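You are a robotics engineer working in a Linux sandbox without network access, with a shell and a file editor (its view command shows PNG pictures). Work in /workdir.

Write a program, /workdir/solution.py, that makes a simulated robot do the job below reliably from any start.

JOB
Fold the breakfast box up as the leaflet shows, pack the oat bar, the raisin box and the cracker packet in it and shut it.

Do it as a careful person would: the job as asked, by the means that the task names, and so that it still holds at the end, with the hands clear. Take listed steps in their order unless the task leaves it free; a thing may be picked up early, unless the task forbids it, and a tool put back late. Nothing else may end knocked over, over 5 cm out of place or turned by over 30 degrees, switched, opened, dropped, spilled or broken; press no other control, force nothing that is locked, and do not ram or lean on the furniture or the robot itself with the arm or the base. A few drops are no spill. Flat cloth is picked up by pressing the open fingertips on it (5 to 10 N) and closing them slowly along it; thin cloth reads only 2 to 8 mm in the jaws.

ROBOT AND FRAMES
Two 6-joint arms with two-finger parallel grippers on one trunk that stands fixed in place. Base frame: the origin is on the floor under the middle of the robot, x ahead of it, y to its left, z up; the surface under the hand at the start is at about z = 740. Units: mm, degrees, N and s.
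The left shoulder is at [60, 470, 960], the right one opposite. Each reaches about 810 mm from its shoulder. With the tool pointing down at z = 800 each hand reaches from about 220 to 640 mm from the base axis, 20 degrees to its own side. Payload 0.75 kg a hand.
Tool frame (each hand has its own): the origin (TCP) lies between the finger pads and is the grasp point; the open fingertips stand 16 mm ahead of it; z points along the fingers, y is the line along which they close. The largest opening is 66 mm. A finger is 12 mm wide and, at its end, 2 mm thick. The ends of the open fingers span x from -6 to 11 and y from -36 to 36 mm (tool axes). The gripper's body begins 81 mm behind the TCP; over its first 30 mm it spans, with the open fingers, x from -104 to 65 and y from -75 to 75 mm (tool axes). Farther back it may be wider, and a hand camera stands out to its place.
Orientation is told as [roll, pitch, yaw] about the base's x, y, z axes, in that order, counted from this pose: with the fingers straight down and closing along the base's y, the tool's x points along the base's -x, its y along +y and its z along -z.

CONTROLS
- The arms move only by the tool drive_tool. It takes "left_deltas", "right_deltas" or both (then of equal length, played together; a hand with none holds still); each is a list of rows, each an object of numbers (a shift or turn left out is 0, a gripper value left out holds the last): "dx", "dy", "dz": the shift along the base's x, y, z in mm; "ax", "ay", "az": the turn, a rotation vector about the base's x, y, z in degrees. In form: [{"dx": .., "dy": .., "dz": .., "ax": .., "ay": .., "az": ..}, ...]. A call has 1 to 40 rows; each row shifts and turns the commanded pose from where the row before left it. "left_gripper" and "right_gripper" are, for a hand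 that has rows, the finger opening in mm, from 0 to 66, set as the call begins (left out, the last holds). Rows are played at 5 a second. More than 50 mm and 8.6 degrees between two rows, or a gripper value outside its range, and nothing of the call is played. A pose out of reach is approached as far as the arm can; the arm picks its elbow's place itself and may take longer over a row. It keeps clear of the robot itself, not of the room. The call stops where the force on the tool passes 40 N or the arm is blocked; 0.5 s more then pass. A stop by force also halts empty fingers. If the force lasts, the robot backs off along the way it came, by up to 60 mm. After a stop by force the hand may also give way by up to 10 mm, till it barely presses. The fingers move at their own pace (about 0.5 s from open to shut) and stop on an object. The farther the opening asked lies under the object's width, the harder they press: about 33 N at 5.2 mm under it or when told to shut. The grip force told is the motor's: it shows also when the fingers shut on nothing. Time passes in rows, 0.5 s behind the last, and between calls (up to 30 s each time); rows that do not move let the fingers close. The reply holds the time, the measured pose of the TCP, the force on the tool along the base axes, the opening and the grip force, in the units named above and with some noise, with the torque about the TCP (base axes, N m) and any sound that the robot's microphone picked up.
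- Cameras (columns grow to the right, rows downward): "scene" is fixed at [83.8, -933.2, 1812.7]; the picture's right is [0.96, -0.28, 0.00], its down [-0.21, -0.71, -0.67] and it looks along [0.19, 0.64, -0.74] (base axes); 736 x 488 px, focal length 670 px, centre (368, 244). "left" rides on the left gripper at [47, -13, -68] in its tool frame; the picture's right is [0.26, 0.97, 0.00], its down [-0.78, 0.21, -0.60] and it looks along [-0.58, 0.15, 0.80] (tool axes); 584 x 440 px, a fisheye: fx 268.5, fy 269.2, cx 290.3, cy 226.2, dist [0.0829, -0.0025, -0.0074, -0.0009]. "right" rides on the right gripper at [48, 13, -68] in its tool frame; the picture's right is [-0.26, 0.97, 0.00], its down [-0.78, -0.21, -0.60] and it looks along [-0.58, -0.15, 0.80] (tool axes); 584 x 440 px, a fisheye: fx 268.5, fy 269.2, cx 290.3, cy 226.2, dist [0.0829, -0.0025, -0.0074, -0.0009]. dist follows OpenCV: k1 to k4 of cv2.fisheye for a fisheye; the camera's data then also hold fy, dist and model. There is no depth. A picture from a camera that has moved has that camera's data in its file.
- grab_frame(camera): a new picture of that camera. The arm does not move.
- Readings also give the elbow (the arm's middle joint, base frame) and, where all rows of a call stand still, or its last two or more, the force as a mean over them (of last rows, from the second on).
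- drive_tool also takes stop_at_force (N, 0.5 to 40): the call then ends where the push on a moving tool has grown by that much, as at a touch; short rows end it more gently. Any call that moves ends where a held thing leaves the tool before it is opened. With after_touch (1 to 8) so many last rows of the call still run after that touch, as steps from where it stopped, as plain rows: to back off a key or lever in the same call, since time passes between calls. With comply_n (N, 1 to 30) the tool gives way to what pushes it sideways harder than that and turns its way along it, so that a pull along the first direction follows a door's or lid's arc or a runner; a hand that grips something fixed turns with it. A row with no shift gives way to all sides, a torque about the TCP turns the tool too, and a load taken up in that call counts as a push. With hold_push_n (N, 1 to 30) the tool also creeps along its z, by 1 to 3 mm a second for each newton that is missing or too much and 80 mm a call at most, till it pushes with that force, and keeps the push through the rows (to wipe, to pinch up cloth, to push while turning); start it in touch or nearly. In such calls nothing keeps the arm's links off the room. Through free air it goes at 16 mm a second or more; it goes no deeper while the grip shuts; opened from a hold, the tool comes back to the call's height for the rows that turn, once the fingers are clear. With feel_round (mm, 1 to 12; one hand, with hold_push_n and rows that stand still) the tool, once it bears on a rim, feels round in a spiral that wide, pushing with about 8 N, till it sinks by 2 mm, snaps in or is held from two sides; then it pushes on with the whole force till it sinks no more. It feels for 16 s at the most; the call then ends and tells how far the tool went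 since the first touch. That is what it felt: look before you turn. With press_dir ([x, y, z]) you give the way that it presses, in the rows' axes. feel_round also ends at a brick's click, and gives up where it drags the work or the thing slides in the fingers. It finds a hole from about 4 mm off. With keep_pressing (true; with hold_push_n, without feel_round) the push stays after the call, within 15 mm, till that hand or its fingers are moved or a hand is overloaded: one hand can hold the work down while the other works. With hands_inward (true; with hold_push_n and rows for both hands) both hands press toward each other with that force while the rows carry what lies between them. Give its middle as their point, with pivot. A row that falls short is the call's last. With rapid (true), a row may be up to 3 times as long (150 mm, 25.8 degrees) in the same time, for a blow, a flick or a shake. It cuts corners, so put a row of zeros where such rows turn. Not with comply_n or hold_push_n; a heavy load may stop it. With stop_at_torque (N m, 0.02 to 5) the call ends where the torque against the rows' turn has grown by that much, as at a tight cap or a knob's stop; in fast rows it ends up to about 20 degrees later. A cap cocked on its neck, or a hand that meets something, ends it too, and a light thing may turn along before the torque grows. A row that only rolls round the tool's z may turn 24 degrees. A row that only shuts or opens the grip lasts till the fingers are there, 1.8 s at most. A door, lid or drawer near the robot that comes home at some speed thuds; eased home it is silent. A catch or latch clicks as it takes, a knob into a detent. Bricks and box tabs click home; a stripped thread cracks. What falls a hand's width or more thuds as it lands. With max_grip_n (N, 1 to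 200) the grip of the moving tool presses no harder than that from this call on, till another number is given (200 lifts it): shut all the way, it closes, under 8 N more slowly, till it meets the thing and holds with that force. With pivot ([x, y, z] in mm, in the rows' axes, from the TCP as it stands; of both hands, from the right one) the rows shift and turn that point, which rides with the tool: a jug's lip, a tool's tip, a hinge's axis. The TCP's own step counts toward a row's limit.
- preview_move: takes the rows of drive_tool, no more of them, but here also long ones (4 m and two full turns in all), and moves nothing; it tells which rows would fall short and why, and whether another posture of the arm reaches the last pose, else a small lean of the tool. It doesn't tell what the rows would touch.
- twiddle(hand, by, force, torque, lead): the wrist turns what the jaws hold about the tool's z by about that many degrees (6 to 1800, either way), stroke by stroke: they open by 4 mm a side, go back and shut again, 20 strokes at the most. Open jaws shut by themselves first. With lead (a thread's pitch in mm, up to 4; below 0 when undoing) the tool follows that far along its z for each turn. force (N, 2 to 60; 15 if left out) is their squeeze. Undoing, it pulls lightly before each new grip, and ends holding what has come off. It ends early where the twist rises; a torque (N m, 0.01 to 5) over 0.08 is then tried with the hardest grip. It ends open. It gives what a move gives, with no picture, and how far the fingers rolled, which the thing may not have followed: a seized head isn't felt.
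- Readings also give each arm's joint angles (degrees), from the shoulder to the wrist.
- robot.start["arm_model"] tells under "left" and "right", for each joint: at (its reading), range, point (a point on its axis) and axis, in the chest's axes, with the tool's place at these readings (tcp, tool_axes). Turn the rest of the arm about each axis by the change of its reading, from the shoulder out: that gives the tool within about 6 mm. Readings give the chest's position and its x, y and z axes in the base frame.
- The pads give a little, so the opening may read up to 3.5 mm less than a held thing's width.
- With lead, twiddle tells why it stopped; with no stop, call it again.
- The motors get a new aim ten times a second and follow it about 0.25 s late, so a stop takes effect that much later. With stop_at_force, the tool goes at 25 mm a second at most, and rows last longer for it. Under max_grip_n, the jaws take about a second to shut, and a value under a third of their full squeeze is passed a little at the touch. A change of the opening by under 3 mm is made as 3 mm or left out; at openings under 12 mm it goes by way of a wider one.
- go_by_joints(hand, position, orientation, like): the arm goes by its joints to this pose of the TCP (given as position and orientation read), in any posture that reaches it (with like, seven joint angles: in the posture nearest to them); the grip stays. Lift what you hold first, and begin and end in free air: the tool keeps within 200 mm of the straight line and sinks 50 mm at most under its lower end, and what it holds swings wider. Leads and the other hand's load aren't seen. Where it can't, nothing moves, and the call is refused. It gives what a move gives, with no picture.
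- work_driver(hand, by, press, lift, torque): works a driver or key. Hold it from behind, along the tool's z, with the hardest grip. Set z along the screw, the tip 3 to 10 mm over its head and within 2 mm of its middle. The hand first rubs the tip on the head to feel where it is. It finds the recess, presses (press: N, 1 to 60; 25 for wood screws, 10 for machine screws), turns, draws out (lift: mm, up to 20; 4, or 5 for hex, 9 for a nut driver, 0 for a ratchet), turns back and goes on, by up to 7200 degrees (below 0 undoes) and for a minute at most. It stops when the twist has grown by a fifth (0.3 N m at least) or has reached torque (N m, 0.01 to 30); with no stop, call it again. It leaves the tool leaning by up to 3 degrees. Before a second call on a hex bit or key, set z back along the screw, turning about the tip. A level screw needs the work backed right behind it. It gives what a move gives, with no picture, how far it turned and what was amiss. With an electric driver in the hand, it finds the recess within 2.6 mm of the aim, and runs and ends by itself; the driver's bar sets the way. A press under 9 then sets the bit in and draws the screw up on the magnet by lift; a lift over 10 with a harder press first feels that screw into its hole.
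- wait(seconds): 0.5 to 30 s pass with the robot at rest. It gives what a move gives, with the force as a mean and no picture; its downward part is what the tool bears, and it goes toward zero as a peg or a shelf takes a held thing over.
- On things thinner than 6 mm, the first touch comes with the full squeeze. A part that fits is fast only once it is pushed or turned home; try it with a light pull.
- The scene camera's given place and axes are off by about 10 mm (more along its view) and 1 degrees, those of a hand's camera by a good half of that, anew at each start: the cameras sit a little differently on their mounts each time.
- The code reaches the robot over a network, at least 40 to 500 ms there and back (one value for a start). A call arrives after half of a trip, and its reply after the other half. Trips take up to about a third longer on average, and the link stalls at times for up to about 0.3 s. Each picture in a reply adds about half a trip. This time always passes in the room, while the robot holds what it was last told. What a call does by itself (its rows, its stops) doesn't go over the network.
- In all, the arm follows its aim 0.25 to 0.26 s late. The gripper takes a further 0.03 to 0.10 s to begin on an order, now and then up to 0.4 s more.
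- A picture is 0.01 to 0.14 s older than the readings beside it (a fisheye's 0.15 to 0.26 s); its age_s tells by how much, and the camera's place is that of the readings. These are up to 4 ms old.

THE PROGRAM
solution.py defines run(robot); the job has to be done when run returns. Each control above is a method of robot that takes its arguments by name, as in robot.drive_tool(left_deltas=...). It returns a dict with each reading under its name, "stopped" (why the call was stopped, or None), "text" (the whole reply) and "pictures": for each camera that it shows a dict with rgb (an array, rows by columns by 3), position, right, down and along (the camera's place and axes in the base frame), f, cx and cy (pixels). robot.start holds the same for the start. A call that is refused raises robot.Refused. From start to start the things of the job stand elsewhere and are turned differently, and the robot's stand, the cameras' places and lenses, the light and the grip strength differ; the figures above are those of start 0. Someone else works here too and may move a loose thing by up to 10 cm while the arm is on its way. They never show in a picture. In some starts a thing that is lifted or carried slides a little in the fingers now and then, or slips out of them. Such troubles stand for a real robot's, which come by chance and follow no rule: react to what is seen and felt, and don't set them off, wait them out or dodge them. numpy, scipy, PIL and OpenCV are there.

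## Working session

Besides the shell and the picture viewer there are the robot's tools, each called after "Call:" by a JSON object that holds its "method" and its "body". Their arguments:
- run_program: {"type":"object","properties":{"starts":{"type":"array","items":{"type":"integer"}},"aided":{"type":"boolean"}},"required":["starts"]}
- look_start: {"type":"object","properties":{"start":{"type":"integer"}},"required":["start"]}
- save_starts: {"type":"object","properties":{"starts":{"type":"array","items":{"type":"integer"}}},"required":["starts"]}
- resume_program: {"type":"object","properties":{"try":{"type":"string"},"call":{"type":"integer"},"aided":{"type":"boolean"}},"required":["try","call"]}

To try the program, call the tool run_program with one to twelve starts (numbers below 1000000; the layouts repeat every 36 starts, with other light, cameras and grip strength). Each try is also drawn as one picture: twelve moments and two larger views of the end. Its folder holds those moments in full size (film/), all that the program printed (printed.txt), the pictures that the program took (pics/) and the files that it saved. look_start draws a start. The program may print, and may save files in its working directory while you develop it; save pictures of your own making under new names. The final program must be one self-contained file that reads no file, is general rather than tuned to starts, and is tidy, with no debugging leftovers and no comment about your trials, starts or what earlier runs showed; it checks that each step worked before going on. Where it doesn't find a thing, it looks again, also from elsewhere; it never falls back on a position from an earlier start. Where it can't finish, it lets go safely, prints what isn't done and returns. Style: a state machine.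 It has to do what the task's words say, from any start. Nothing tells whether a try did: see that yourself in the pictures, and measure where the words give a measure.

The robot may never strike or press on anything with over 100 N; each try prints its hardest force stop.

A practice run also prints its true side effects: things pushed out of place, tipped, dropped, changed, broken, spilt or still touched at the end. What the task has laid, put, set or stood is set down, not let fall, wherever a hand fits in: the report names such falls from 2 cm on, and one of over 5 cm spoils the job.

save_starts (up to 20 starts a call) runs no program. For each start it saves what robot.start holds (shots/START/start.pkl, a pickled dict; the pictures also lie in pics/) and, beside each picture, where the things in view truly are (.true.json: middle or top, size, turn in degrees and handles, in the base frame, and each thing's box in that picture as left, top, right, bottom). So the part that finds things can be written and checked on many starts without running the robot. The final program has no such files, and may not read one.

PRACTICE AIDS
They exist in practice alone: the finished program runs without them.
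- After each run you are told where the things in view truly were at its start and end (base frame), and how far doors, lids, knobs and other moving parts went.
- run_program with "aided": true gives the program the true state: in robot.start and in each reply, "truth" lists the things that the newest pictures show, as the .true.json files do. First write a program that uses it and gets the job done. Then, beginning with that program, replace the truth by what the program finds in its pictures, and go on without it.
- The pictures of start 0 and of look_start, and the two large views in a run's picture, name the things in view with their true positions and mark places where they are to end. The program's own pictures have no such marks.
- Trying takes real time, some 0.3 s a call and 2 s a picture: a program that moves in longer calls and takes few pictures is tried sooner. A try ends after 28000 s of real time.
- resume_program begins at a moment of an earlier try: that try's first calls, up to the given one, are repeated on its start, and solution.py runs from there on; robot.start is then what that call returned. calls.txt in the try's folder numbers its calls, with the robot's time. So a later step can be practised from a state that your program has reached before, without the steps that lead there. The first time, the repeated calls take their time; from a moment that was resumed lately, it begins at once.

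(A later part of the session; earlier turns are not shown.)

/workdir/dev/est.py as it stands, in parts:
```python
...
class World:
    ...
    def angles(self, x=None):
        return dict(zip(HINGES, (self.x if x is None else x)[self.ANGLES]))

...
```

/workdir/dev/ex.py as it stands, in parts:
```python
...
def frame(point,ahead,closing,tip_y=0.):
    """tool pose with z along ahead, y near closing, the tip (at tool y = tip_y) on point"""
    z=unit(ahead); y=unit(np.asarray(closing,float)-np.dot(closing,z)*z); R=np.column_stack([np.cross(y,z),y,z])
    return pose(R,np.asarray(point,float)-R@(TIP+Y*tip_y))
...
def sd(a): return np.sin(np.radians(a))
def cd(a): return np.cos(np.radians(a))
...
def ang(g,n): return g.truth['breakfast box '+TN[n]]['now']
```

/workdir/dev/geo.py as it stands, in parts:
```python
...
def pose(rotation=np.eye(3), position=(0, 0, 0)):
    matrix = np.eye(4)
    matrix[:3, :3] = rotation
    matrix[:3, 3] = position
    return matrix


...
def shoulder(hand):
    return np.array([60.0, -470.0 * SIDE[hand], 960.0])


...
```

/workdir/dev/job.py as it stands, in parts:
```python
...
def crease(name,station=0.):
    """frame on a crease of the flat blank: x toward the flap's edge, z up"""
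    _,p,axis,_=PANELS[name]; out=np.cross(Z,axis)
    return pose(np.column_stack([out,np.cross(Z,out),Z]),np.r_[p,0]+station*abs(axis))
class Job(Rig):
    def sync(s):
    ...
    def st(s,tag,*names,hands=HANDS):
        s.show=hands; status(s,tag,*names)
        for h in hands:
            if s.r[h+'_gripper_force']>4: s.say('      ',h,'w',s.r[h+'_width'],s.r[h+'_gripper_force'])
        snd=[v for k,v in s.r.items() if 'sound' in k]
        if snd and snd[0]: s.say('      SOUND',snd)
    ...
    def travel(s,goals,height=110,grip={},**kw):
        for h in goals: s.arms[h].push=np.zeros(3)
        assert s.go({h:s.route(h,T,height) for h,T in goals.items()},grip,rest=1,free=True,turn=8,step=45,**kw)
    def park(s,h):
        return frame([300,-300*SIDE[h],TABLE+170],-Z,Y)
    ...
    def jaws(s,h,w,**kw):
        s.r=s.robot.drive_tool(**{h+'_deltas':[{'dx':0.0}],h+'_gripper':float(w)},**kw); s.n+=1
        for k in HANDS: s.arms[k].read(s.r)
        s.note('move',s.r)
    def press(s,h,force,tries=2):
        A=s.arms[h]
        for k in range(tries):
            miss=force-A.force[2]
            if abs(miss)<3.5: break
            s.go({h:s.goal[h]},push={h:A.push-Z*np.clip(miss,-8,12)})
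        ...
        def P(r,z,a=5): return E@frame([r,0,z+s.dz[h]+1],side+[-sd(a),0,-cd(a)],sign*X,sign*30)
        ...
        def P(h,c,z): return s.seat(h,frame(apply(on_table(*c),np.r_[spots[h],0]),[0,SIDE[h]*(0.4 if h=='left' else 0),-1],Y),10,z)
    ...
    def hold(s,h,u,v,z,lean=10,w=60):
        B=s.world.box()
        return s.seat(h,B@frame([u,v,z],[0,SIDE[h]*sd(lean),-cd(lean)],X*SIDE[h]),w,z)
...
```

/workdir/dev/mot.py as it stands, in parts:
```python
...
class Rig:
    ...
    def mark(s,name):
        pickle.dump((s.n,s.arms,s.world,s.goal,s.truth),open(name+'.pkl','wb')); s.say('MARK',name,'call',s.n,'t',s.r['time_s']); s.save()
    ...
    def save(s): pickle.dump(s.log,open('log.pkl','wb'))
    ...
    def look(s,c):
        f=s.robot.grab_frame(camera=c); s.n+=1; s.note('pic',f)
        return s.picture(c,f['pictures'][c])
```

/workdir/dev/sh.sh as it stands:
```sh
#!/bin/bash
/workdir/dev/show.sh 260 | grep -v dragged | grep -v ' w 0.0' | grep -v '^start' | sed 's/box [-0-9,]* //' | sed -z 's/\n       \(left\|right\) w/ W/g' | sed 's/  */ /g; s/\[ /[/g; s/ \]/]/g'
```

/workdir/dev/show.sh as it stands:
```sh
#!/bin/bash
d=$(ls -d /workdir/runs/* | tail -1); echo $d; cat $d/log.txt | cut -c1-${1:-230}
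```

View /workdir/pics/m.png

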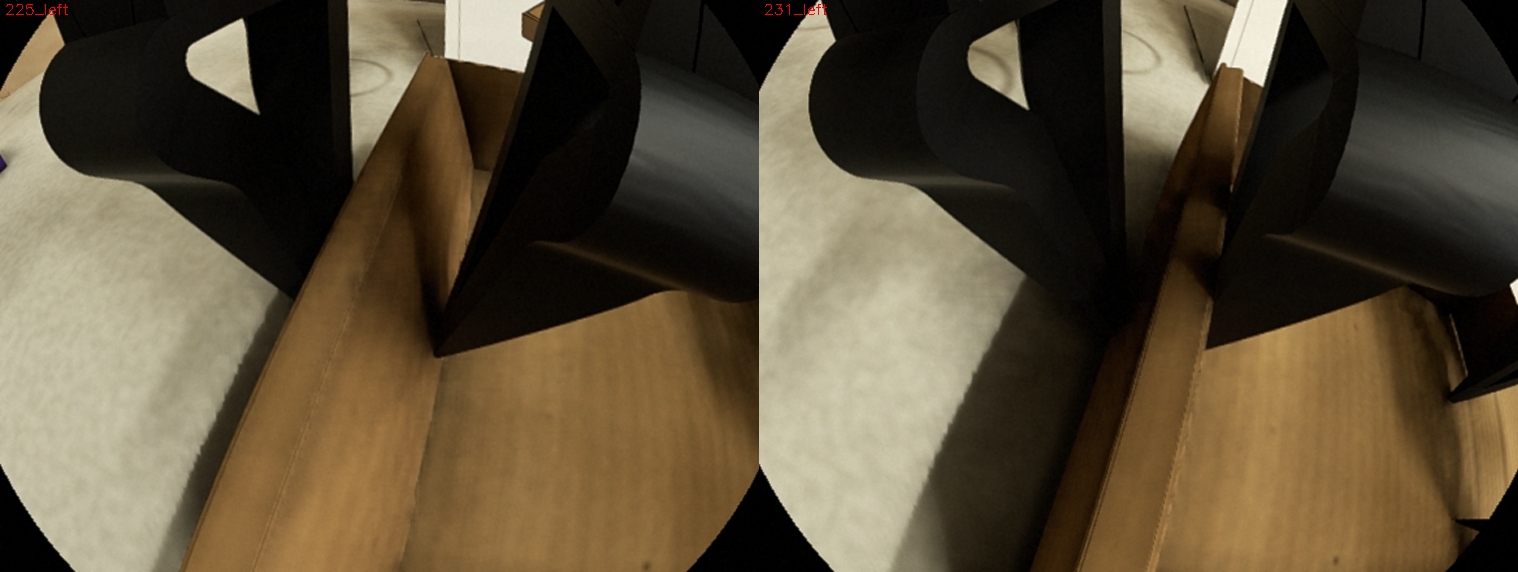

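```bash
cd /workdir; cat >> dev/job.py <<'E'
    def inner3(s,lean=-15):
        h,o='left','right'; B=s.world.box(); N=('front','top','inner','fear+','side+'); P=s.FP; w=39
        s.go({h:[P(v,z,a,w,-1) for v,z,a in ((160,105,15),(160,60,38))]},rest=1,free=True)
        s.go({h:[P(v,z,a,w,-1) for v,z,a in ((140,64,38),(118,68,38),(95,67,38),(75,61,38))]},grip={h:w},step=12,push={h:B[:3,:3]@[0,-3,-2]}); s.st('in',*N,hands=[h])
        s.go({h:[P(v,z,a,w,-1) for v,z,a in ((66,47,22),(66,30,5))]},step=6,push={h:B[:3,:3]@[0,0,-6]}); s.st('down',*N,hands=[h])
        s.go({h:[P(v,z,a,w,-1) for v,z,a in ((70,18,lean/2),(74,9,lean))]},step=6,push={h:B[:3,:3]@[0,1,-4]}); s.st('low',*N,hands=[h]); s.mark('low')
        T=s.goal[h]@pose(position=Y*9.5)
        for k in range(2):
            if s.go({h:T},grip={h:0},rest=4,step=10,max_grip_n=200,push={h:0*Z}): break
        s.st('pinch',*N,hands=[h]); s.say([l for l in s.r['text'].split('\n') if 'sound' in l or 'click' in l]); s.mark('pinched')
        s.go({h:T},rest=4); s.st('wait',*N,hands=[h])
        s.go({h:P(94,13,lean/2,14,-1)},rest=3); s.st('roll',*N,hands=[h]); s.say([l for l in s.r['text'].split('\n') if 'sound' in l or 'click' in l])
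        s.go({h:P(94,13,0,9,-1)},rest=3); s.st('roll',*N,hands=[h]); s.say([l for l in s.r['text'].split('\n') if 'sound' in l or 'click' in l])
        s.go({h:P(94,13,0,9,-1)},rest=6,max_grip_n=6); s.st('ease',*N,hands=[h]); s.say([l for l in s.r['text'].split('\n') if 'sound' in l or 'click' in l])
        s.go({h:[P(99,13,0,0,0)]},grip={h:30},rest=2); s.st('open',*N,hands=[h]); s.say([l for l in s.r['text'].split('\n') if 'sound' in l or 'click' in l])
        s.go({h:[P(99,22,0,0,0),P(99,90,0,0,0)]},grip={h:60}); s.st('free',*N,hands=[h])
E
cat > solution.py <<'E'
import sys; sys.path.insert(0,'/workdir/dev')
from job import *
def run(robot):
    s=g=Job(robot,'/workdir/runs/039_start10/topped.pkl'); g.dz={'left':1.3,'right':1.3}
    try:
        g.go({'right':g.hold('right',0,-65,3,22)})
        g.inner3(); g.look('left'); g.mark('front')
    except (Unreachable,AssertionError) as e: g.say('FAIL',repr(e))
    g.save()
E
```

```text
(no output)
```

Call:
{"method": "resume_program", "body": {"try": "runs/039_start10", "call": 171, "aided": true}}

```text
start 10: the program ran to its end; ended at 341 s after 13 calls; force stops 0; side effects: early box is still touched; early box right back ear is still touched; early box left back ear is still touched; picture: runs/043_start10/film.png
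truly, at the start (base frame, mm): breakfast box middle [335.0, -22.0, 741.0], turned 175.0 degrees; oat bar middle [253.0, 392.0, 750.0], turned -6.0 degrees; breakfast box inside top [335.0, -24.0, 743.0], turned 175.0 degrees; raisin box middle [420.0, 389.0, 749.0], turned 81.0 degrees; cracker packet middle [583.0, 158.0, 750.0], turned 11.0 degrees; breakfast box right side middle [215.0, -12.0, 741.0], turned to 0.0 degrees (shut 90.0, open 0.0); breakfast box back wall middle [324.0, -148.0, 741.0], turned to -0.0 degrees (shut 90.0, open 0.0); breakfast box front wall middle [346.0, 103.0, 741.0], turned to -0.0 degrees (shut 90.0, open 0.0); breakfast box right back ear middle [204.0, -136.0, 741.0], turned to 0.0 degrees (shut 90.0, open 0.0); breakfast box right front ear middle [226.0, 115.0, 741.0], turned to -0.0 degrees (shut 90.0, open 0.0); breakfast box wall top middle [348.0, 130.0, 741.0], turned to -0.0 degrees (shut 90.0, open 0.0); breakfast box left side middle [455.0, -33.0, 741.0], turned to 0.0 degrees (shut 90.0, open 0.0); breakfast box inner wall middle [351.0, 157.0, 741.0], turned to 0.0 degrees (shut 90.0, open 0.0); breakfast box left back ear middle [444.0, -158.0, 741.0], turned to 0.0 degrees (shut 90.0, open 0.0); breakfast box left front ear middle [466.0, 94.0, 741.0], turned to -0.0 degrees (shut 90.0, open 0.0); breakfast box lid middle [313.0, -268.0, 741.0], turned to 0.0 degrees (shut 90.0, open 0.0)
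truly, at the end (base frame, mm): breakfast box middle [373.0, -44.0, 741.0], turned 180.0 degrees; oat bar middle [253.0, 392.0, 750.0], turned -6.0 degrees; breakfast box inside top [373.0, -46.0, 743.0], turned 180.0 degrees; raisin box middle [420.0, 389.0, 749.0], turned 81.0 degrees; cracker packet middle [583.0, 158.0, 750.0], turned 11.0 degrees; breakfast box back wall middle [372.0, -170.0, 741.0], turned to 0.0 degrees (shut 90.0, open 0.0); breakfast box inner wall middle [374.0, 62.0, 790.0], turned to 65.9 degrees (shut 90.0, open 0.0); breakfast box wall top middle [374.0, 86.0, 783.0], turned to 51.9 degrees (shut 90.0, open 0.0); breakfast box right back ear middle [302.0, -150.0, 766.0], turned to 72.2 degrees (shut 90.0, open 0.0); breakfast box left back ear middle [443.0, -151.0, 766.0], turned to 72.9 degrees (shut 90.0, open 0.0); breakfast box front wall middle [374.0, 72.0, 761.0], turned to 51.8 degrees (shut 90.0, open 0.0); breakfast box left front ear middle [441.0, 55.0, 766.0], turned to 87.2 degrees (shut 90.0, open 0.0); breakfast box right front ear middle [306.0, 56.0, 766.0], turned to 87.0 degrees (shut 90.0, open 0.0); breakfast box right side middle [276.0, -44.0, 766.0], turned to 89.5 degrees (shut 90.0, open 0.0); breakfast box left side middle [470.0, -45.0, 766.0], turned to 89.6 degrees (shut 90.0, open 0.0); breakfast box lid middle [372.0, -291.0, 741.0], turned to -0.0 degrees (shut 90.0, open 0.0)
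truly, parts that move: breakfast box right side turns from 90 (shut) to 0 (open) degrees: 0 at the start, 0 to 90.3 on the way, 89.5 at the end; breakfast box back wall turns from 90 (shut) to 0 (open) degrees: -0 at the start, -0 to 0.9 on the way, 0 at the end; breakfast box front wall turns from 90 (shut) to 0 (open) degrees: -0 at the start, -0 to 90.5 on the way, 51.8 at the end; breakfast box right back ear turns from 90 (shut) to 0 (open) degrees: 0 at the start, 0 to 88.5 on the way, 72.2 at the end; breakfast box right front ear turns from 90 (shut) to 0 (open) degrees: -0 at the start, -0 to 92.3 on the way, 87 at the end; breakfast box wall top turns from 90 (shut) to 0 (open) degrees: -0 at the start, -0 to 97.9 on the way, 51.9 at the end; breakfast box left side turns from 90 (shut) to 0 (open) degrees: 0 at the start, 0 to 90 on the way, 89.6 at the end; breakfast box inner wall turns from 90 (shut) to 0 (open) degrees: 0 at the start, 0 to 112 on the way, 65.9 at the end
```

```bash
cd /workdir; dev/sh.sh
```

```text
/workdir/runs/043_start10
in 174 front 83.3 top 65.1 inner 15.2 fear+ 89.0 side+ 88.4 l tip [1.3 91.5 50.] err [1.3 1.1 -0.3] F [-6 6 4]
down 175 front 90.5 top 97.6 inner 27.5 fear+ 90.1 side+ 90.0 l tip [1.7 87.1 30.] err [1.7 1.8 0.4] F [-5 8 6]
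low 176 front 90.5 top 97.9 inner 53.6 fear+ 90.0 side+ 90.0 l tip [-0.4 90.7 17.1] err [-0.4 -2. 1.8] F [-7 8 4]
MARK low call 176 t 328.0
pinch 177 tilt1 front 90.5 top 69.0 inner 111.0 fear+ 90.0 side+ 90.0 l tip [0.4 98.1 21.7] err [0.4 -3.7 4.] F [10 -15 -3] W 12.3 20.9
[]
MARK pinched call 177 t 329.8
wait 178 tilt1 front 90.5 top 68.9 inner 111.1 fear+ 90.0 side+ 90.0 l tip [0.5 98.1 22.] err [0.5 -3.6 4.3] F [9 -14 -1] W 12.2 20.6
roll 179 front 90.4 top 68.5 inner 111.5 fear+ 89.9 side+ 90.0 l tip [0.8 97.7 18.7] err [0.8 -3.2 3.5] F [9 -14 -4] W 9.2 21.2
[]
roll 180 front 90.1 top 68.0 inner 112.0 fear+ 89.7 side+ 90.0 l tip [1. 97. 18.3] err [0.9 -1.4 4.] F [7 -9 -1] W 8.4 21.2
[]
ease 181 front 90.1 top 68.0 inner 111.9 fear+ 89.7 side+ 90.0 l tip [1. 97.1 18.4] err [1. -1.2 4.1] F [5 -6 -4] W 8.8 7.8
[]
open 182 front 88.0 top 67.7 inner 92.4 fear+ 89.5 side+ 89.9 l tip [0.5 95.7 18.7] err [0.5 -3.1 4.4] F [8 -9 -3]
[]
free 183 front 51.8 top 51.9 inner 65.9 fear+ 87.3 side+ 89.6 l tip [-1.8 98.5 90.9] err [-1.6 -0.4 -0.4] F [1 -2 -5]
MARK front call 184 t 340.4
```

```bash
cd /workdir; cat > solution.py <<'E'
import sys; sys.path.insert(0,'/workdir/dev')
from job import *
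def run(robot):
    s=g=Job(robot,'/workdir/runs/043_start10/pinched.pkl'); g.dz={'left':1.3,'right':1.3}
    h,o='left','right'; B=s.sync(); N=('front','top','inner','fear+','side+'); P=s.FP
    def st(t): s.st(t,*N,hands=[h]); s.say([l for l in s.r['text'].split('\n') if 'sound' in l or 'click' in l],list(k for k in s.r if 'left' not in k and 'right' not in k))
    try:
        s.go({h:P(93,16,-15,12,-1)},rest=2,push={h:-3*Z}); st('a')
        s.go({h:P(93,14,-25,18,-1)},rest=2,push={h:-5*Z}); st('b')
        s.go({h:P(93,13,-30,22,-1)},rest=2,push={h:-8*Z}); st('c')
        g.look('left')
        s.go({h:P(93,12,-15,14,-1)},rest=2,push={h:-12*Z}); st('d')
        s.go({h:P(93,10,0,9,-1)},rest=2,push={h:-16*Z}); st('e')
        s.go({h:P(93,10,0,9,-1)},rest=6,max_grip_n=8); st('f')
        s.go({h:[P(98,13,0,0,0)]},grip={h:30},rest=2,push={h:0*Z}); st('open')
        s.go({h:[P(98,22,0,0,0),P(98,90,0,0,0)]},grip={h:60}); st('free')
        g.look('left')
    except (Unreachable,AssertionError) as e: g.say('FAIL',repr(e))
    g.save()
E
```

```text
(no output)
```

Call:
{"method": "resume_program", "body": {"try": "runs/043_start10", "call": 177, "aided": true}}

```text
start 10: the program ran to its end; ended at 331 s after 1 calls; force stops 0; side effects: early box is still touched; early box front is still touched; early box inner is still touched; picture: runs/044_start10/film.png
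truly, at the start (base frame, mm): breakfast box middle [335.0, -22.0, 741.0], turned 175.0 degrees; oat bar middle [253.0, 392.0, 750.0], turned -6.0 degrees; breakfast box inside top [335.0, -24.0, 743.0], turned 175.0 degrees; raisin box middle [420.0, 389.0, 749.0], turned 81.0 degrees; cracker packet middle [583.0, 158.0, 750.0], turned 11.0 degrees; breakfast box right side middle [215.0, -12.0, 741.0], turned to 0.0 degrees (shut 90.0, open 0.0); breakfast box back wall middle [324.0, -148.0, 741.0], turned to -0.0 degrees (shut 90.0, open 0.0); breakfast box front wall middle [346.0, 103.0, 741.0], turned to -0.0 degrees (shut 90.0, open 0.0); breakfast box right back ear middle [204.0, -136.0, 741.0], turned to 0.0 degrees (shut 90.0, open 0.0); breakfast box right front ear middle [226.0, 115.0, 741.0], turned to -0.0 degrees (shut 90.0, open 0.0); breakfast box wall top middle [348.0, 130.0, 741.0], turned to -0.0 degrees (shut 90.0, open 0.0); breakfast box left side middle [455.0, -33.0, 741.0], turned to 0.0 degrees (shut 90.0, open 0.0); breakfast box inner wall middle [351.0, 157.0, 741.0], turned to 0.0 degrees (shut 90.0, open 0.0); breakfast box left back ear middle [444.0, -158.0, 741.0], turned to 0.0 degrees (shut 90.0, open 0.0); breakfast box left front ear middle [466.0, 94.0, 741.0], turned to -0.0 degrees (shut 90.0, open 0.0); breakfast box lid middle [313.0, -268.0, 741.0], turned to 0.0 degrees (shut 90.0, open 0.0)
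truly, at the end (base frame, mm): breakfast box middle [376.0, -50.0, 743.0], turned 179.0 degrees; oat bar middle [253.0, 392.0, 750.0], turned -6.0 degrees; breakfast box inside top [376.0, -52.0, 744.0], turned 179.0 degrees; raisin box middle [420.0, 389.0, 749.0], turned 81.0 degrees; cracker packet middle [583.0, 158.0, 750.0], turned 11.0 degrees; breakfast box inner wall middle [378.0, 45.0, 771.0], turned to 110.1 degrees (shut 90.0, open 0.0); breakfast box front wall middle [378.0, 51.0, 769.0], turned to 90.5 degrees (shut 90.0, open 0.0); breakfast box wall top middle [378.0, 47.0, 794.0], turned to 69.9 degrees (shut 90.0, open 0.0); breakfast box back wall middle [373.0, -176.0, 741.0], turned to 0.9 degrees (shut 90.0, open 0.0); breakfast box left front ear middle [446.0, 46.0, 768.0], turned to 90.0 degrees (shut 90.0, open 0.0); breakfast box right front ear middle [311.0, 50.0, 768.0], turned to 90.0 degrees (shut 90.0, open 0.0); breakfast box right back ear middle [304.0, -153.0, 765.0], turned to 76.1 degrees (shut 90.0, open 0.0); breakfast box left back ear middle [444.0, -156.0, 765.0], turned to 77.6 degrees (shut 90.0, open 0.0); breakfast box right side middle [280.0, -48.0, 767.0], turned to 90.3 degrees (shut 90.0, open 0.0); breakfast box left side middle [473.0, -52.0, 767.0], turned to 90.0 degrees (shut 90.0, open 0.0); breakfast box lid middle [370.0, -296.0, 742.0], turned to -0.1 degrees (shut 90.0, open 0.0)
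truly, parts that move: breakfast box right side turns from 90 (shut) to 0 (open) degrees: 0 at the start, 0 to 90.3 on the way, 90.3 at the end; breakfast box back wall turns from 90 (shut) to 0 (open) degrees: -0 at the start, -0 to 0.9 on the way, 0.9 at the end; breakfast box front wall turns from 90 (shut) to 0 (open) degrees: -0 at the start, -0 to 90.5 on the way, 90.5 at the end; breakfast box right back ear turns from 90 (shut) to 0 (open) degrees: 0 at the start, 0 to 88.5 on the way, 76.1 at the end; breakfast box right front ear turns from 90 (shut) to 0 (open) degrees: -0 at the start, -0 to 92.3 on the way, 90 at the end; breakfast box wall top turns from 90 (shut) to 0 (open) degrees: -0 at the start, -0 to 97.9 on the way, 69.9 at the end; breakfast box left side turns from 90 (shut) to 0 (open) degrees: 0 at the start, 0 to 90 on the way, 90 at the end; breakfast box inner wall turns from 90 (shut) to 0 (open) degrees: 0 at the start, 0 to 111 on the way, 110.1 at the end
```

```bash
cd /workdir; dev/sh.sh
```

```text
/workdir/runs/044_start10
a 178 tilt1 front 90.5 top 69.9 inner 110.2 fear+ 90.0 side+ 90.0 l tip [1.2 97.1 22.1] err [1.2 -1.5 3.3] F [-9 13 5] W 12.4 21.1
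[] ['stopped', 'text', 'time_s', 'chest position', 'chest axes', 'truth', 'pictures']
FAIL Unreachable(('left', array([[-1. , 0. , 0. , 381.1],
 [0. , 0.9, 0.4, 44.9],
 [-0. , 0.4, -0.9, 773.1],
 [0. , 0. , 0. , 1.]]), None))
```

```bash
cd /workdir; cat > solution.py <<'E'
import sys; sys.path.insert(0,'/workdir/dev')
from job import *
def run(robot):
    s=g=Job(robot,'/workdir/runs/043_start10/pinched.pkl'); g.dz={'left':1.3,'right':1.3}
    h,o='left','right'; B=s.sync(); N=('front','top','inner','fear+','side+'); P=s.FP
    def st(t): s.st(t,*N,hands=[h]); s.say([l for l in s.r['text'].split('\n') if 'sound' in l or 'click' in l])
    try:
        s.go({h:P(93,15,0,9,-1)},rest=2,push={h:-3*Z}); st('a')
        s.go({h:P(93,13,0,9,-1)},rest=2,push={h:-12*Z}); st('b')
        s.go({h:P(93,13,-10,12,-1)},rest=2,push={h:-12*Z}); st('c')
        s.go({h:P(93,13,-19,16,-1)},rest=2,push={h:-12*Z}); st('d')
        g.look('left')
        s.go({h:P(93,12,-5,10,-1)},rest=2,push={h:-16*Z}); st('e')
        s.go({h:P(93,10,0,9,-1)},rest=6,max_grip_n=8); st('f')
        s.go({h:[P(98,13,0,0,0)]},grip={h:30},rest=2,push={h:0*Z}); st('open')
        s.go({h:[P(98,22,0,0,0),P(98,90,0,0,0)]},grip={h:60}); st('free')
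        g.look('left')
    except (Unreachable,AssertionError) as e: g.say('FAIL',repr(e))
    g.save()
E
```

```text
(no output)
```

Call:
{"method": "resume_program", "body": {"try": "runs/043_start10", "call": 177, "aided": true}}

```text
start 10: the program ran to its end; ended at 344 s after 10 calls; force stops 0; side effects: early box is still touched; picture: runs/045_start10/film.png
truly, at the start (base frame, mm): breakfast box middle [335.0, -22.0, 741.0], turned 175.0 degrees; oat bar middle [253.0, 392.0, 750.0], turned -6.0 degrees; breakfast box inside top [335.0, -24.0, 743.0], turned 175.0 degrees; raisin box middle [420.0, 389.0, 749.0], turned 81.0 degrees; cracker packet middle [583.0, 158.0, 750.0], turned 11.0 degrees; breakfast box right side middle [215.0, -12.0, 741.0], turned to 0.0 degrees (shut 90.0, open 0.0); breakfast box back wall middle [324.0, -148.0, 741.0], turned to -0.0 degrees (shut 90.0, open 0.0); breakfast box front wall middle [346.0, 103.0, 741.0], turned to -0.0 degrees (shut 90.0, open 0.0); breakfast box right back ear middle [204.0, -136.0, 741.0], turned to 0.0 degrees (shut 90.0, open 0.0); breakfast box right front ear middle [226.0, 115.0, 741.0], turned to -0.0 degrees (shut 90.0, open 0.0); breakfast box wall top middle [348.0, 130.0, 741.0], turned to -0.0 degrees (shut 90.0, open 0.0); breakfast box left side middle [455.0, -33.0, 741.0], turned to 0.0 degrees (shut 90.0, open 0.0); breakfast box inner wall middle [351.0, 157.0, 741.0], turned to 0.0 degrees (shut 90.0, open 0.0); breakfast box left back ear middle [444.0, -158.0, 741.0], turned to 0.0 degrees (shut 90.0, open 0.0); breakfast box left front ear middle [466.0, 94.0, 741.0], turned to -0.0 degrees (shut 90.0, open 0.0); breakfast box lid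 middle [313.0, -268.0, 741.0], turned to 0.0 degrees (shut 90.0, open 0.0)
truly, at the end (base frame, mm): breakfast box middle [376.0, -49.0, 741.0], turned 179.0 degrees; oat bar middle [253.0, 392.0, 750.0], turned -6.0 degrees; breakfast box inside top [375.0, -51.0, 743.0], turned 179.0 degrees; raisin box middle [420.0, 389.0, 749.0], turned 81.0 degrees; cracker packet middle [583.0, 158.0, 750.0], turned 11.0 degrees; breakfast box back wall middle [373.0, -175.0, 741.0], turned to 0.0 degrees (shut 90.0, open 0.0); breakfast box wall top middle [378.0, 49.0, 790.0], turned to 79.6 degrees (shut 90.0, open 0.0); breakfast box right back ear middle [303.0, -153.0, 765.0], turned to 76.1 degrees (shut 90.0, open 0.0); breakfast box left back ear middle [443.0, -155.0, 765.0], turned to 76.8 degrees (shut 90.0, open 0.0); breakfast box inner wall middle [378.0, 45.0, 767.0], turned to 99.4 degrees (shut 90.0, open 0.0); breakfast box front wall middle [378.0, 52.0, 766.0], turned to 89.5 degrees (shut 90.0, open 0.0); breakfast box right side middle [279.0, -47.0, 766.0], turned to 90.3 degrees (shut 90.0, open 0.0); breakfast box left side middle [472.0, -52.0, 766.0], turned to 90.0 degrees (shut 90.0, open 0.0); breakfast box lid middle [370.0, -296.0, 742.0], turned to -0.0 degrees (shut 90.0, open 0.0); breakfast box right lid wing middle [259.0, -297.0, 742.0], turned to 0.1 degrees (shut 90.0, open 0.0); breakfast box left lid wing middle [481.0, -301.0, 742.0], turned to 0.1 degrees (shut 90.0, open 0.0)
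truly, parts that move: breakfast box right side turns from 90 (shut) to 0 (open) degrees: 0 at the start, 0 to 90.3 on the way, 90.3 at the end; breakfast box back wall turns from 90 (shut) to 0 (open) degrees: -0 at the start, -0 to 0.8 on the way, 0 at the end; breakfast box front wall turns from 90 (shut) to 0 (open) degrees: -0 at the start, -0 to 90.5 on the way, 89.5 at the end; breakfast box right back ear turns from 90 (shut) to 0 (open) degrees: 0 at the start, 0 to 76.1 on the way, 76.1 at the end; breakfast box right front ear turns from 90 (shut) to 0 (open) degrees: -0 at the start, -0 to -0 on the way, -0 at the end; breakfast box wall top turns from 90 (shut) to 0 (open) degrees: -0 at the start, -0 to 80 on the way, 79.6 at the end; breakfast box left side turns from 90 (shut) to 0 (open) degrees: 0 at the start, 0 to 90 on the way, 90 at the end; breakfast box inner wall turns from 90 (shut) to 0 (open) degrees: 0 at the start, 0 to 111.2 on the way, 99.4 at the end
```

```bash
cd /workdir; dev/sh.sh
```

```text
/workdir/runs/045_start10
a 178 front 90.0 top 68.8 inner 111.2 fear+ (90.0) side+ 90.0 l tip [0.1 96.2 18.1] err [0.1 -1.3 1.8] F [8 -11 -1] W 8.4 21.1
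[]
b 179 front 90.0 top 68.9 inner 111.1 fear+ (90.0) side+ 90.0 l tip [0.5 96.4 18.4] err [0.5 -0.9 4.1] F [4 -5 15] W 8.4 20.9
[]
c 180 front 90.5 top 79.9 inner 100.5 fear+ (90.0) side+ 90.0 l tip [0.9 96.9 17.7] err [0.9 -1.8 2.4] F [-4 8 14] W 10.0 21.2
['heard: click, click']
d 181 front 90.5 top 80.0 inner 100.5 fear+ (90.0) side+ 90.0 l tip [0.9 99.1 16.8] err [1. -1.2 -0.] F [-6 9 12] W 15.3 21.5
[]
e 183 front 90.4 top 80.0 inner 100.5 fear+ (90.0) side+ 90.0 l tip [0.2 96.7 14.6] err [0.2 -1.1 0.9] F [9 -11 8] W 8.8 21.0
[]
f 184 front 89.6 top 80.0 inner 100.4 fear+ (90.0) side+ 90.0 l tip [-0.1 96.7 14.2] err [-0.1 -0.6 2.9] F [6 -6 10] W 8.8 8.6
[]
open 185 front 89.5 top 79.6 inner 99.4 fear+ (90.0) side+ 90.0 l tip [-2.4 99.1 12.4] err [-2.3 1.1 -1.9] F [1 0 -4]
[]
free 186 front 89.5 top 79.6 inner 99.4 fear+ (90.0) side+ 90.0 l tip [-0.6 96.3 91.1] err [-0.5 -1.7 -0.3] F [0 -1 -4]
[]
```

```bash
cd /workdir; cat >> dev/job.py <<'E'
    def heard(s): return ' '.join(l for l in s.r['text'].split('\n') if l.startswith('heard'))
    def gov(s,*a,**kw):
        for k in range(3):
            if s.go(*a,**kw) or 'left the tool' not in s.r['stopped']: return
    def nip2(s,h,name,station,L,sign,lean=0,roll=40,squeeze=17):
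        E=s.sync()@crease(name,station); a0=s.world.angles()[name]
        def edge(a): return np.array([L*cd(a)+1.5*sd(a),L*sd(a)-1.5-1.5*cd(a)])
        d=min(L+2,66-7-edge(a0)[0]); w=min(66,d+edge(a0)[0]+9); tilt=-np.degrees(2.6/w) if a0<8 else 0
        side=Y*np.tan(np.radians(lean))*np.sign(E[:3,1]@(E[:3,3]-shoulder(h)))
        def R(z,a,w): return E@frame([-d,0,z+s.dz[h]+5*sd(lean)],side+[sd(a),0,-cd(a)],sign*np.array([cd(a),0,sd(a)]),-sign*w/2)
        s.travel({h:R(25+edge(a0)[1],tilt,w)},grip={h:w})
        s.go({h:R(10,tilt,w)},rest=1,step=10,free=True)
        s.go({h:R(3,tilt,w)},step=5,push={h:-8*Z})
        s.go({h:[R(3,tilt,w-2),R(3,tilt,w-5)]},push={h:-15*Z},grip={h:w-4})
        s.press(h,20)
        s.jaws(h,0,max_grip_n=squeeze); s.st('squeeze d=%d'%d,name,hands=[h])
        w=s.arms[h].width; d0=d; t=max(edge(a0)[1],0)+2
        def width(l):
            x=(t+d*sd(l))/L
            return w-(L*cd(a0)+d)+L*np.sqrt(1-x*x)+d*cd(l) if x<0.8 else 13
        s.gov({h:[R(3,l,width(l)-2) for l in np.linspace(tilt,roll,7)[1:]]},turn=7.5,rest=3); s.st('roll w%d'%width(roll),name,hands=[h])
        w=s.arms[h].width
        if w<30: s.go({h:[R(3,roll,w)]},rest=2); s.st('more',name,hands=[h]); w=s.arms[h].width
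        s.gov({h:[R(12,roll,w),R(50,roll-10,w)]},grip={h:w+4},push={h:0*Z},step=25)
    def flap(s,h,name,station,L,sign,lean=0):
        for k in range(6):
            s.nip2(h,name,station,L,sign,lean); s.look(h); s.st('after',name,hands=[])
            if ang(s,name)>85.5: return
E
cat > solution.py <<'E'
import sys; sys.path.insert(0,'/workdir/dev')
from job import *
def run(robot):
    s=g=Job(robot,'/workdir/runs/043_start10/pinched.pkl'); g.dz={'left':1.3,'right':1.3}
    h,o='left','right'; B=s.sync(); N=('front','top','inner','fear+','side+'); P=s.FP
    def st(t): s.st(t,*N,hands=[h]); s.say(s.heard())
    try:
        s.go({h:P(93,14,0,9,-1)},rest=1,push={h:-8*Z}); st('a')
        s.go({h:P(93,13,-14,13,-1)},rest=2,push={h:-12*Z}); st('c')
        s.go({h:[P(98,15,0,0,0)]},grip={h:30},rest=2,push={h:0*Z}); st('open')
        s.go({h:[P(98,22,0,0,0),P(98,90,0,0,0)],o:[s.hold(o,0,-55,10,10),s.hold(o,0,-55,90,10)]},grip={h:60},push={o:0*Z}); st('free')
        s.travel({h:s.park(h)}); s.look('scene'); s.mark('locked')
        s.flap(o,'wing-',-262,39.6,1); s.mark('wing1')
    except (Unreachable,AssertionError) as e: g.say('FAIL',repr(e))
    g.save()
E
```

```text
(no output)
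```

Call:
{"method": "resume_program", "body": {"try": "runs/043_start10", "call": 177, "aided": true}}

```text
start 10: the program ran to its end; ended at 383 s after 24 calls; force stops 0; side effects: early box right dust is still touched; picture: runs/046_start10/film.png
truly, at the start (base frame, mm): breakfast box middle [335.0, -22.0, 741.0], turned 175.0 degrees; oat bar middle [253.0, 392.0, 750.0], turned -6.0 degrees; breakfast box inside top [335.0, -24.0, 743.0], turned 175.0 degrees; raisin box middle [420.0, 389.0, 749.0], turned 81.0 degrees; cracker packet middle [583.0, 158.0, 750.0], turned 11.0 degrees; breakfast box right side middle [215.0, -12.0, 741.0], turned to 0.0 degrees (shut 90.0, open 0.0); breakfast box back wall middle [324.0, -148.0, 741.0], turned to -0.0 degrees (shut 90.0, open 0.0); breakfast box front wall middle [346.0, 103.0, 741.0], turned to -0.0 degrees (shut 90.0, open 0.0); breakfast box right back ear middle [204.0, -136.0, 741.0], turned to 0.0 degrees (shut 90.0, open 0.0); breakfast box right front ear middle [226.0, 115.0, 741.0], turned to -0.0 degrees (shut 90.0, open 0.0); breakfast box wall top middle [348.0, 130.0, 741.0], turned to -0.0 degrees (shut 90.0, open 0.0); breakfast box left side middle [455.0, -33.0, 741.0], turned to 0.0 degrees (shut 90.0, open 0.0); breakfast box inner wall middle [351.0, 157.0, 741.0], turned to 0.0 degrees (shut 90.0, open 0.0); breakfast box left back ear middle [444.0, -158.0, 741.0], turned to 0.0 degrees (shut 90.0, open 0.0); breakfast box left front ear middle [466.0, 94.0, 741.0], turned to -0.0 degrees (shut 90.0, open 0.0); breakfast box lid middle [313.0, -268.0, 741.0], turned to 0.0 degrees (shut 90.0, open 0.0)
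truly, at the end (base frame, mm): breakfast box middle [402.0, -41.0, 762.0], turned -179.0 degrees; oat bar middle [253.0, 392.0, 750.0], turned -6.0 degrees; raisin box middle [420.0, 389.0, 749.0], turned 81.0 degrees; cracker packet middle [583.0, 158.0, 750.0], turned 11.0 degrees; breakfast box right lid wing middle [324.0, -292.0, 802.0], turned to 96.7 degrees (shut 90.0, open 0.0); breakfast box lid middle [409.0, -287.0, 767.0], turned to -0.9 degrees (shut 90.0, open 0.0); breakfast box lid flap middle [412.0, -403.0, 768.0], turned to 0.3 degrees (shut 90.0, open 0.0); breakfast box right back ear middle [341.0, -146.0, 802.0], turned to 76.1 degrees (shut 90.0, open 0.0); breakfast box back wall middle [406.0, -166.0, 765.0], turned to 0.0 degrees (shut 90.0, open 0.0); breakfast box left lid wing middle [518.0, -287.0, 746.0], turned to 0.4 degrees (shut 90.0, open 0.0); breakfast box left back ear middle [478.0, -142.0, 775.0], turned to 77.0 degrees (shut 90.0, open 0.0); breakfast box right side middle [312.0, -42.0, 805.0], turned to 90.2 degrees (shut 90.0, open 0.0); breakfast box right front ear middle [338.0, 57.0, 796.0], turned to 89.6 degrees (shut 90.0, open 0.0); breakfast box wall top middle [408.0, 59.0, 808.0], turned to 79.7 degrees (shut 90.0, open 0.0); breakfast box front wall middle [404.0, 62.0, 784.0], turned to 89.5 degrees (shut 90.0, open 0.0); breakfast box inner wall middle [404.0, 55.0, 785.0], turned to 99.3 degrees (shut 90.0, open 0.0)
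truly, parts that move: breakfast box right side turns from 90 (shut) to 0 (open) degrees: 0 at the start, 0 to 90.3 on the way, 90.2 at the end; breakfast box back wall turns from 90 (shut) to 0 (open) degrees: -0 at the start, -0.1 to 0.8 on the way, 0 at the end; breakfast box front wall turns from 90 (shut) to 0 (open) degrees: -0 at the start, -0 to 90.5 on the way, 89.5 at the end; breakfast box right back ear turns from 90 (shut) to 0 (open) degrees: 0 at the start, 0 to 76.1 on the way, 76.1 at the end; breakfast box right front ear turns from 90 (shut) to 0 (open) degrees: -0 at the start, -0 to 89.6 on the way, 89.6 at the end; breakfast box wall top turns from 90 (shut) to 0 (open) degrees: -0 at the start, -0 to 80.2 on the way, 79.7 at the end; breakfast box left side turns from 90 (shut) to 0 (open) degrees: 0 at the start, 0 to 90 on the way, 89.9 at the end; breakfast box inner wall turns from 90 (shut) to 0 (open) degrees: 0 at the start, 0 to 111.1 on the way, 99.3 at the end
```

```bash
cd /workdir; cat runs/046*/log.txt | grep -v '^ *$' | sed -z 's/\n       \(left\|right\) w/ W/g' | sed 's/  */ /g; s/\[ /[/g; s/ \]/]/g' | cut -c1-200
```

```text
a 178 box 376,-49,-1 front 90.0 top 69.0 inner 111.1 fear+ (90.0) side+ 90.0 l tip [0.3 96.3 18.] err [0.3 -1.1 2.7] F [8 -10 4] W 8.4 20.6
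c 179 box 375,-49,-1 front 90.5 top 80.2 inner 100.3 fear+ (90.0) side+ 90.0 l tip [0.3 98.3 17.2] err [0.4 -0.8 1.4] F [-6 9 14] W 12.4 20.9
heard: click, click
open 180 box 375,-49,-1 front 89.5 top 79.7 inner 99.3 fear+ (90.0) side+ 90.0 l tip [-0.4 96.2 17.4] err [-0.4 -1.8 1.1] F [10 -10 -5]
free 181 box 376,-46,-1 front 89.5 top 79.7 inner 99.3 fear+ (90.0) side+ 90.0 l tip [-2. 96.5 91.3] err [-2. -1.5 -0.] F [1 -1 -5]
MARK locked call 183 t 340.3
squeeze d=19 188 box 376,-46,-1 wing- 0.0 r tip [-104.6 -263.8 2.] err [-1.7 -1.7 -1.1] F [-3 -2 25] W 58.3 16.4
roll w51 189 box 379,-44,-360 wing- 24.6 r tip [-93. -263.4 13.5] err [-1.9 -1.2 -6.6] F [-7 -3 3]
more 190 box 379,-44,-359 wing- 24.6 r tip [-82.2 -263. 3.6] err [-4.3 -0.8 -5.4] F [-6 -3 9]
after 192 box 380,-43,-359 wing- 24.6
squeeze d=22 197 box 380,-43,-359 wing- 24.8 r tip [-102.4 -263. 3.2] err [-2.5 -0.8 -1.1] F [-5 -4 21] W 55.6 14.2
roll w40 198 box 380,-42,-358 wing- 123.9 r tip [-86.1 -263.5 9.8] err [-2.2 -1.4 -6.8] F [-4 -2 3] W 3.4 18.6
more 199 box 382,-41,-358 wing- 134.7 r tip [-79.9 -262.7 7.3] err [-9. -0.4 1.6] F [-14 -6 28] W 2.5 17.5
after 201 box 402,-41,-359 tilt11 wing- 96.7
MARK wing1 call 201 t 382.9
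```

```bash
cd /workdir; ls; ls runs | tail -5; wc -l dev/*.py; cat solution.py
```

```text
dev
mont.py
pics
runs
shots
solution.py
start0
t1.py
t2.py
042_start10
043_start10
044_start10
045_start10
046_start10
  111 dev/est.py
   30 dev/ex.py
  226 dev/geo.py
  274 dev/job.py
   13 dev/lg.py
  122 dev/mot.py
   16 dev/t10.py
   13 dev/t11.py
   21 dev/t3.py
   25 dev/t4.py
   29 dev/t5.py
   31 dev/t6.py
   19 dev/t7.py
   25 dev/t8.py
   17 dev/t9.py
   39 dev/util.py
  187 dev/vis.py
 1198 total
import sys; sys.path.insert(0,'/workdir/dev')
from job import *
def run(robot):
    s=g=Job(robot,'/workdir/runs/043_start10/pinched.pkl'); g.dz={'left':1.3,'right':1.3}
    h,o='left','right'; B=s.sync(); N=('front','top','inner','fear+','side+'); P=s.FP
    def st(t): s.st(t,*N,hands=[h]); s.say(s.heard())
    try:
        s.go({h:P(93,14,0,9,-1)},rest=1,push={h:-8*Z}); st('a')
        s.go({h:P(93,13,-14,13,-1)},rest=2,push={h:-12*Z}); st('c')
        s.go({h:[P(98,15,0,0,0)]},grip={h:30},rest=2,push={h:0*Z}); st('open')
        s.go({h:[P(98,22,0,0,0),P(98,90,0,0,0)],o:[s.hold(o,0,-55,10,10),s.hold(o,0,-55,90,10)]},grip={h:60},push={o:0*Z}); st('free')
        s.travel({h:s.park(h)}); s.look('scene'); s.mark('locked')
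        s.flap(o,'wing-',-262,39.6,1); s.mark('wing1')
    except (Unreachable,AssertionError) as e: g.say('FAIL',repr(e))
    g.save()
```

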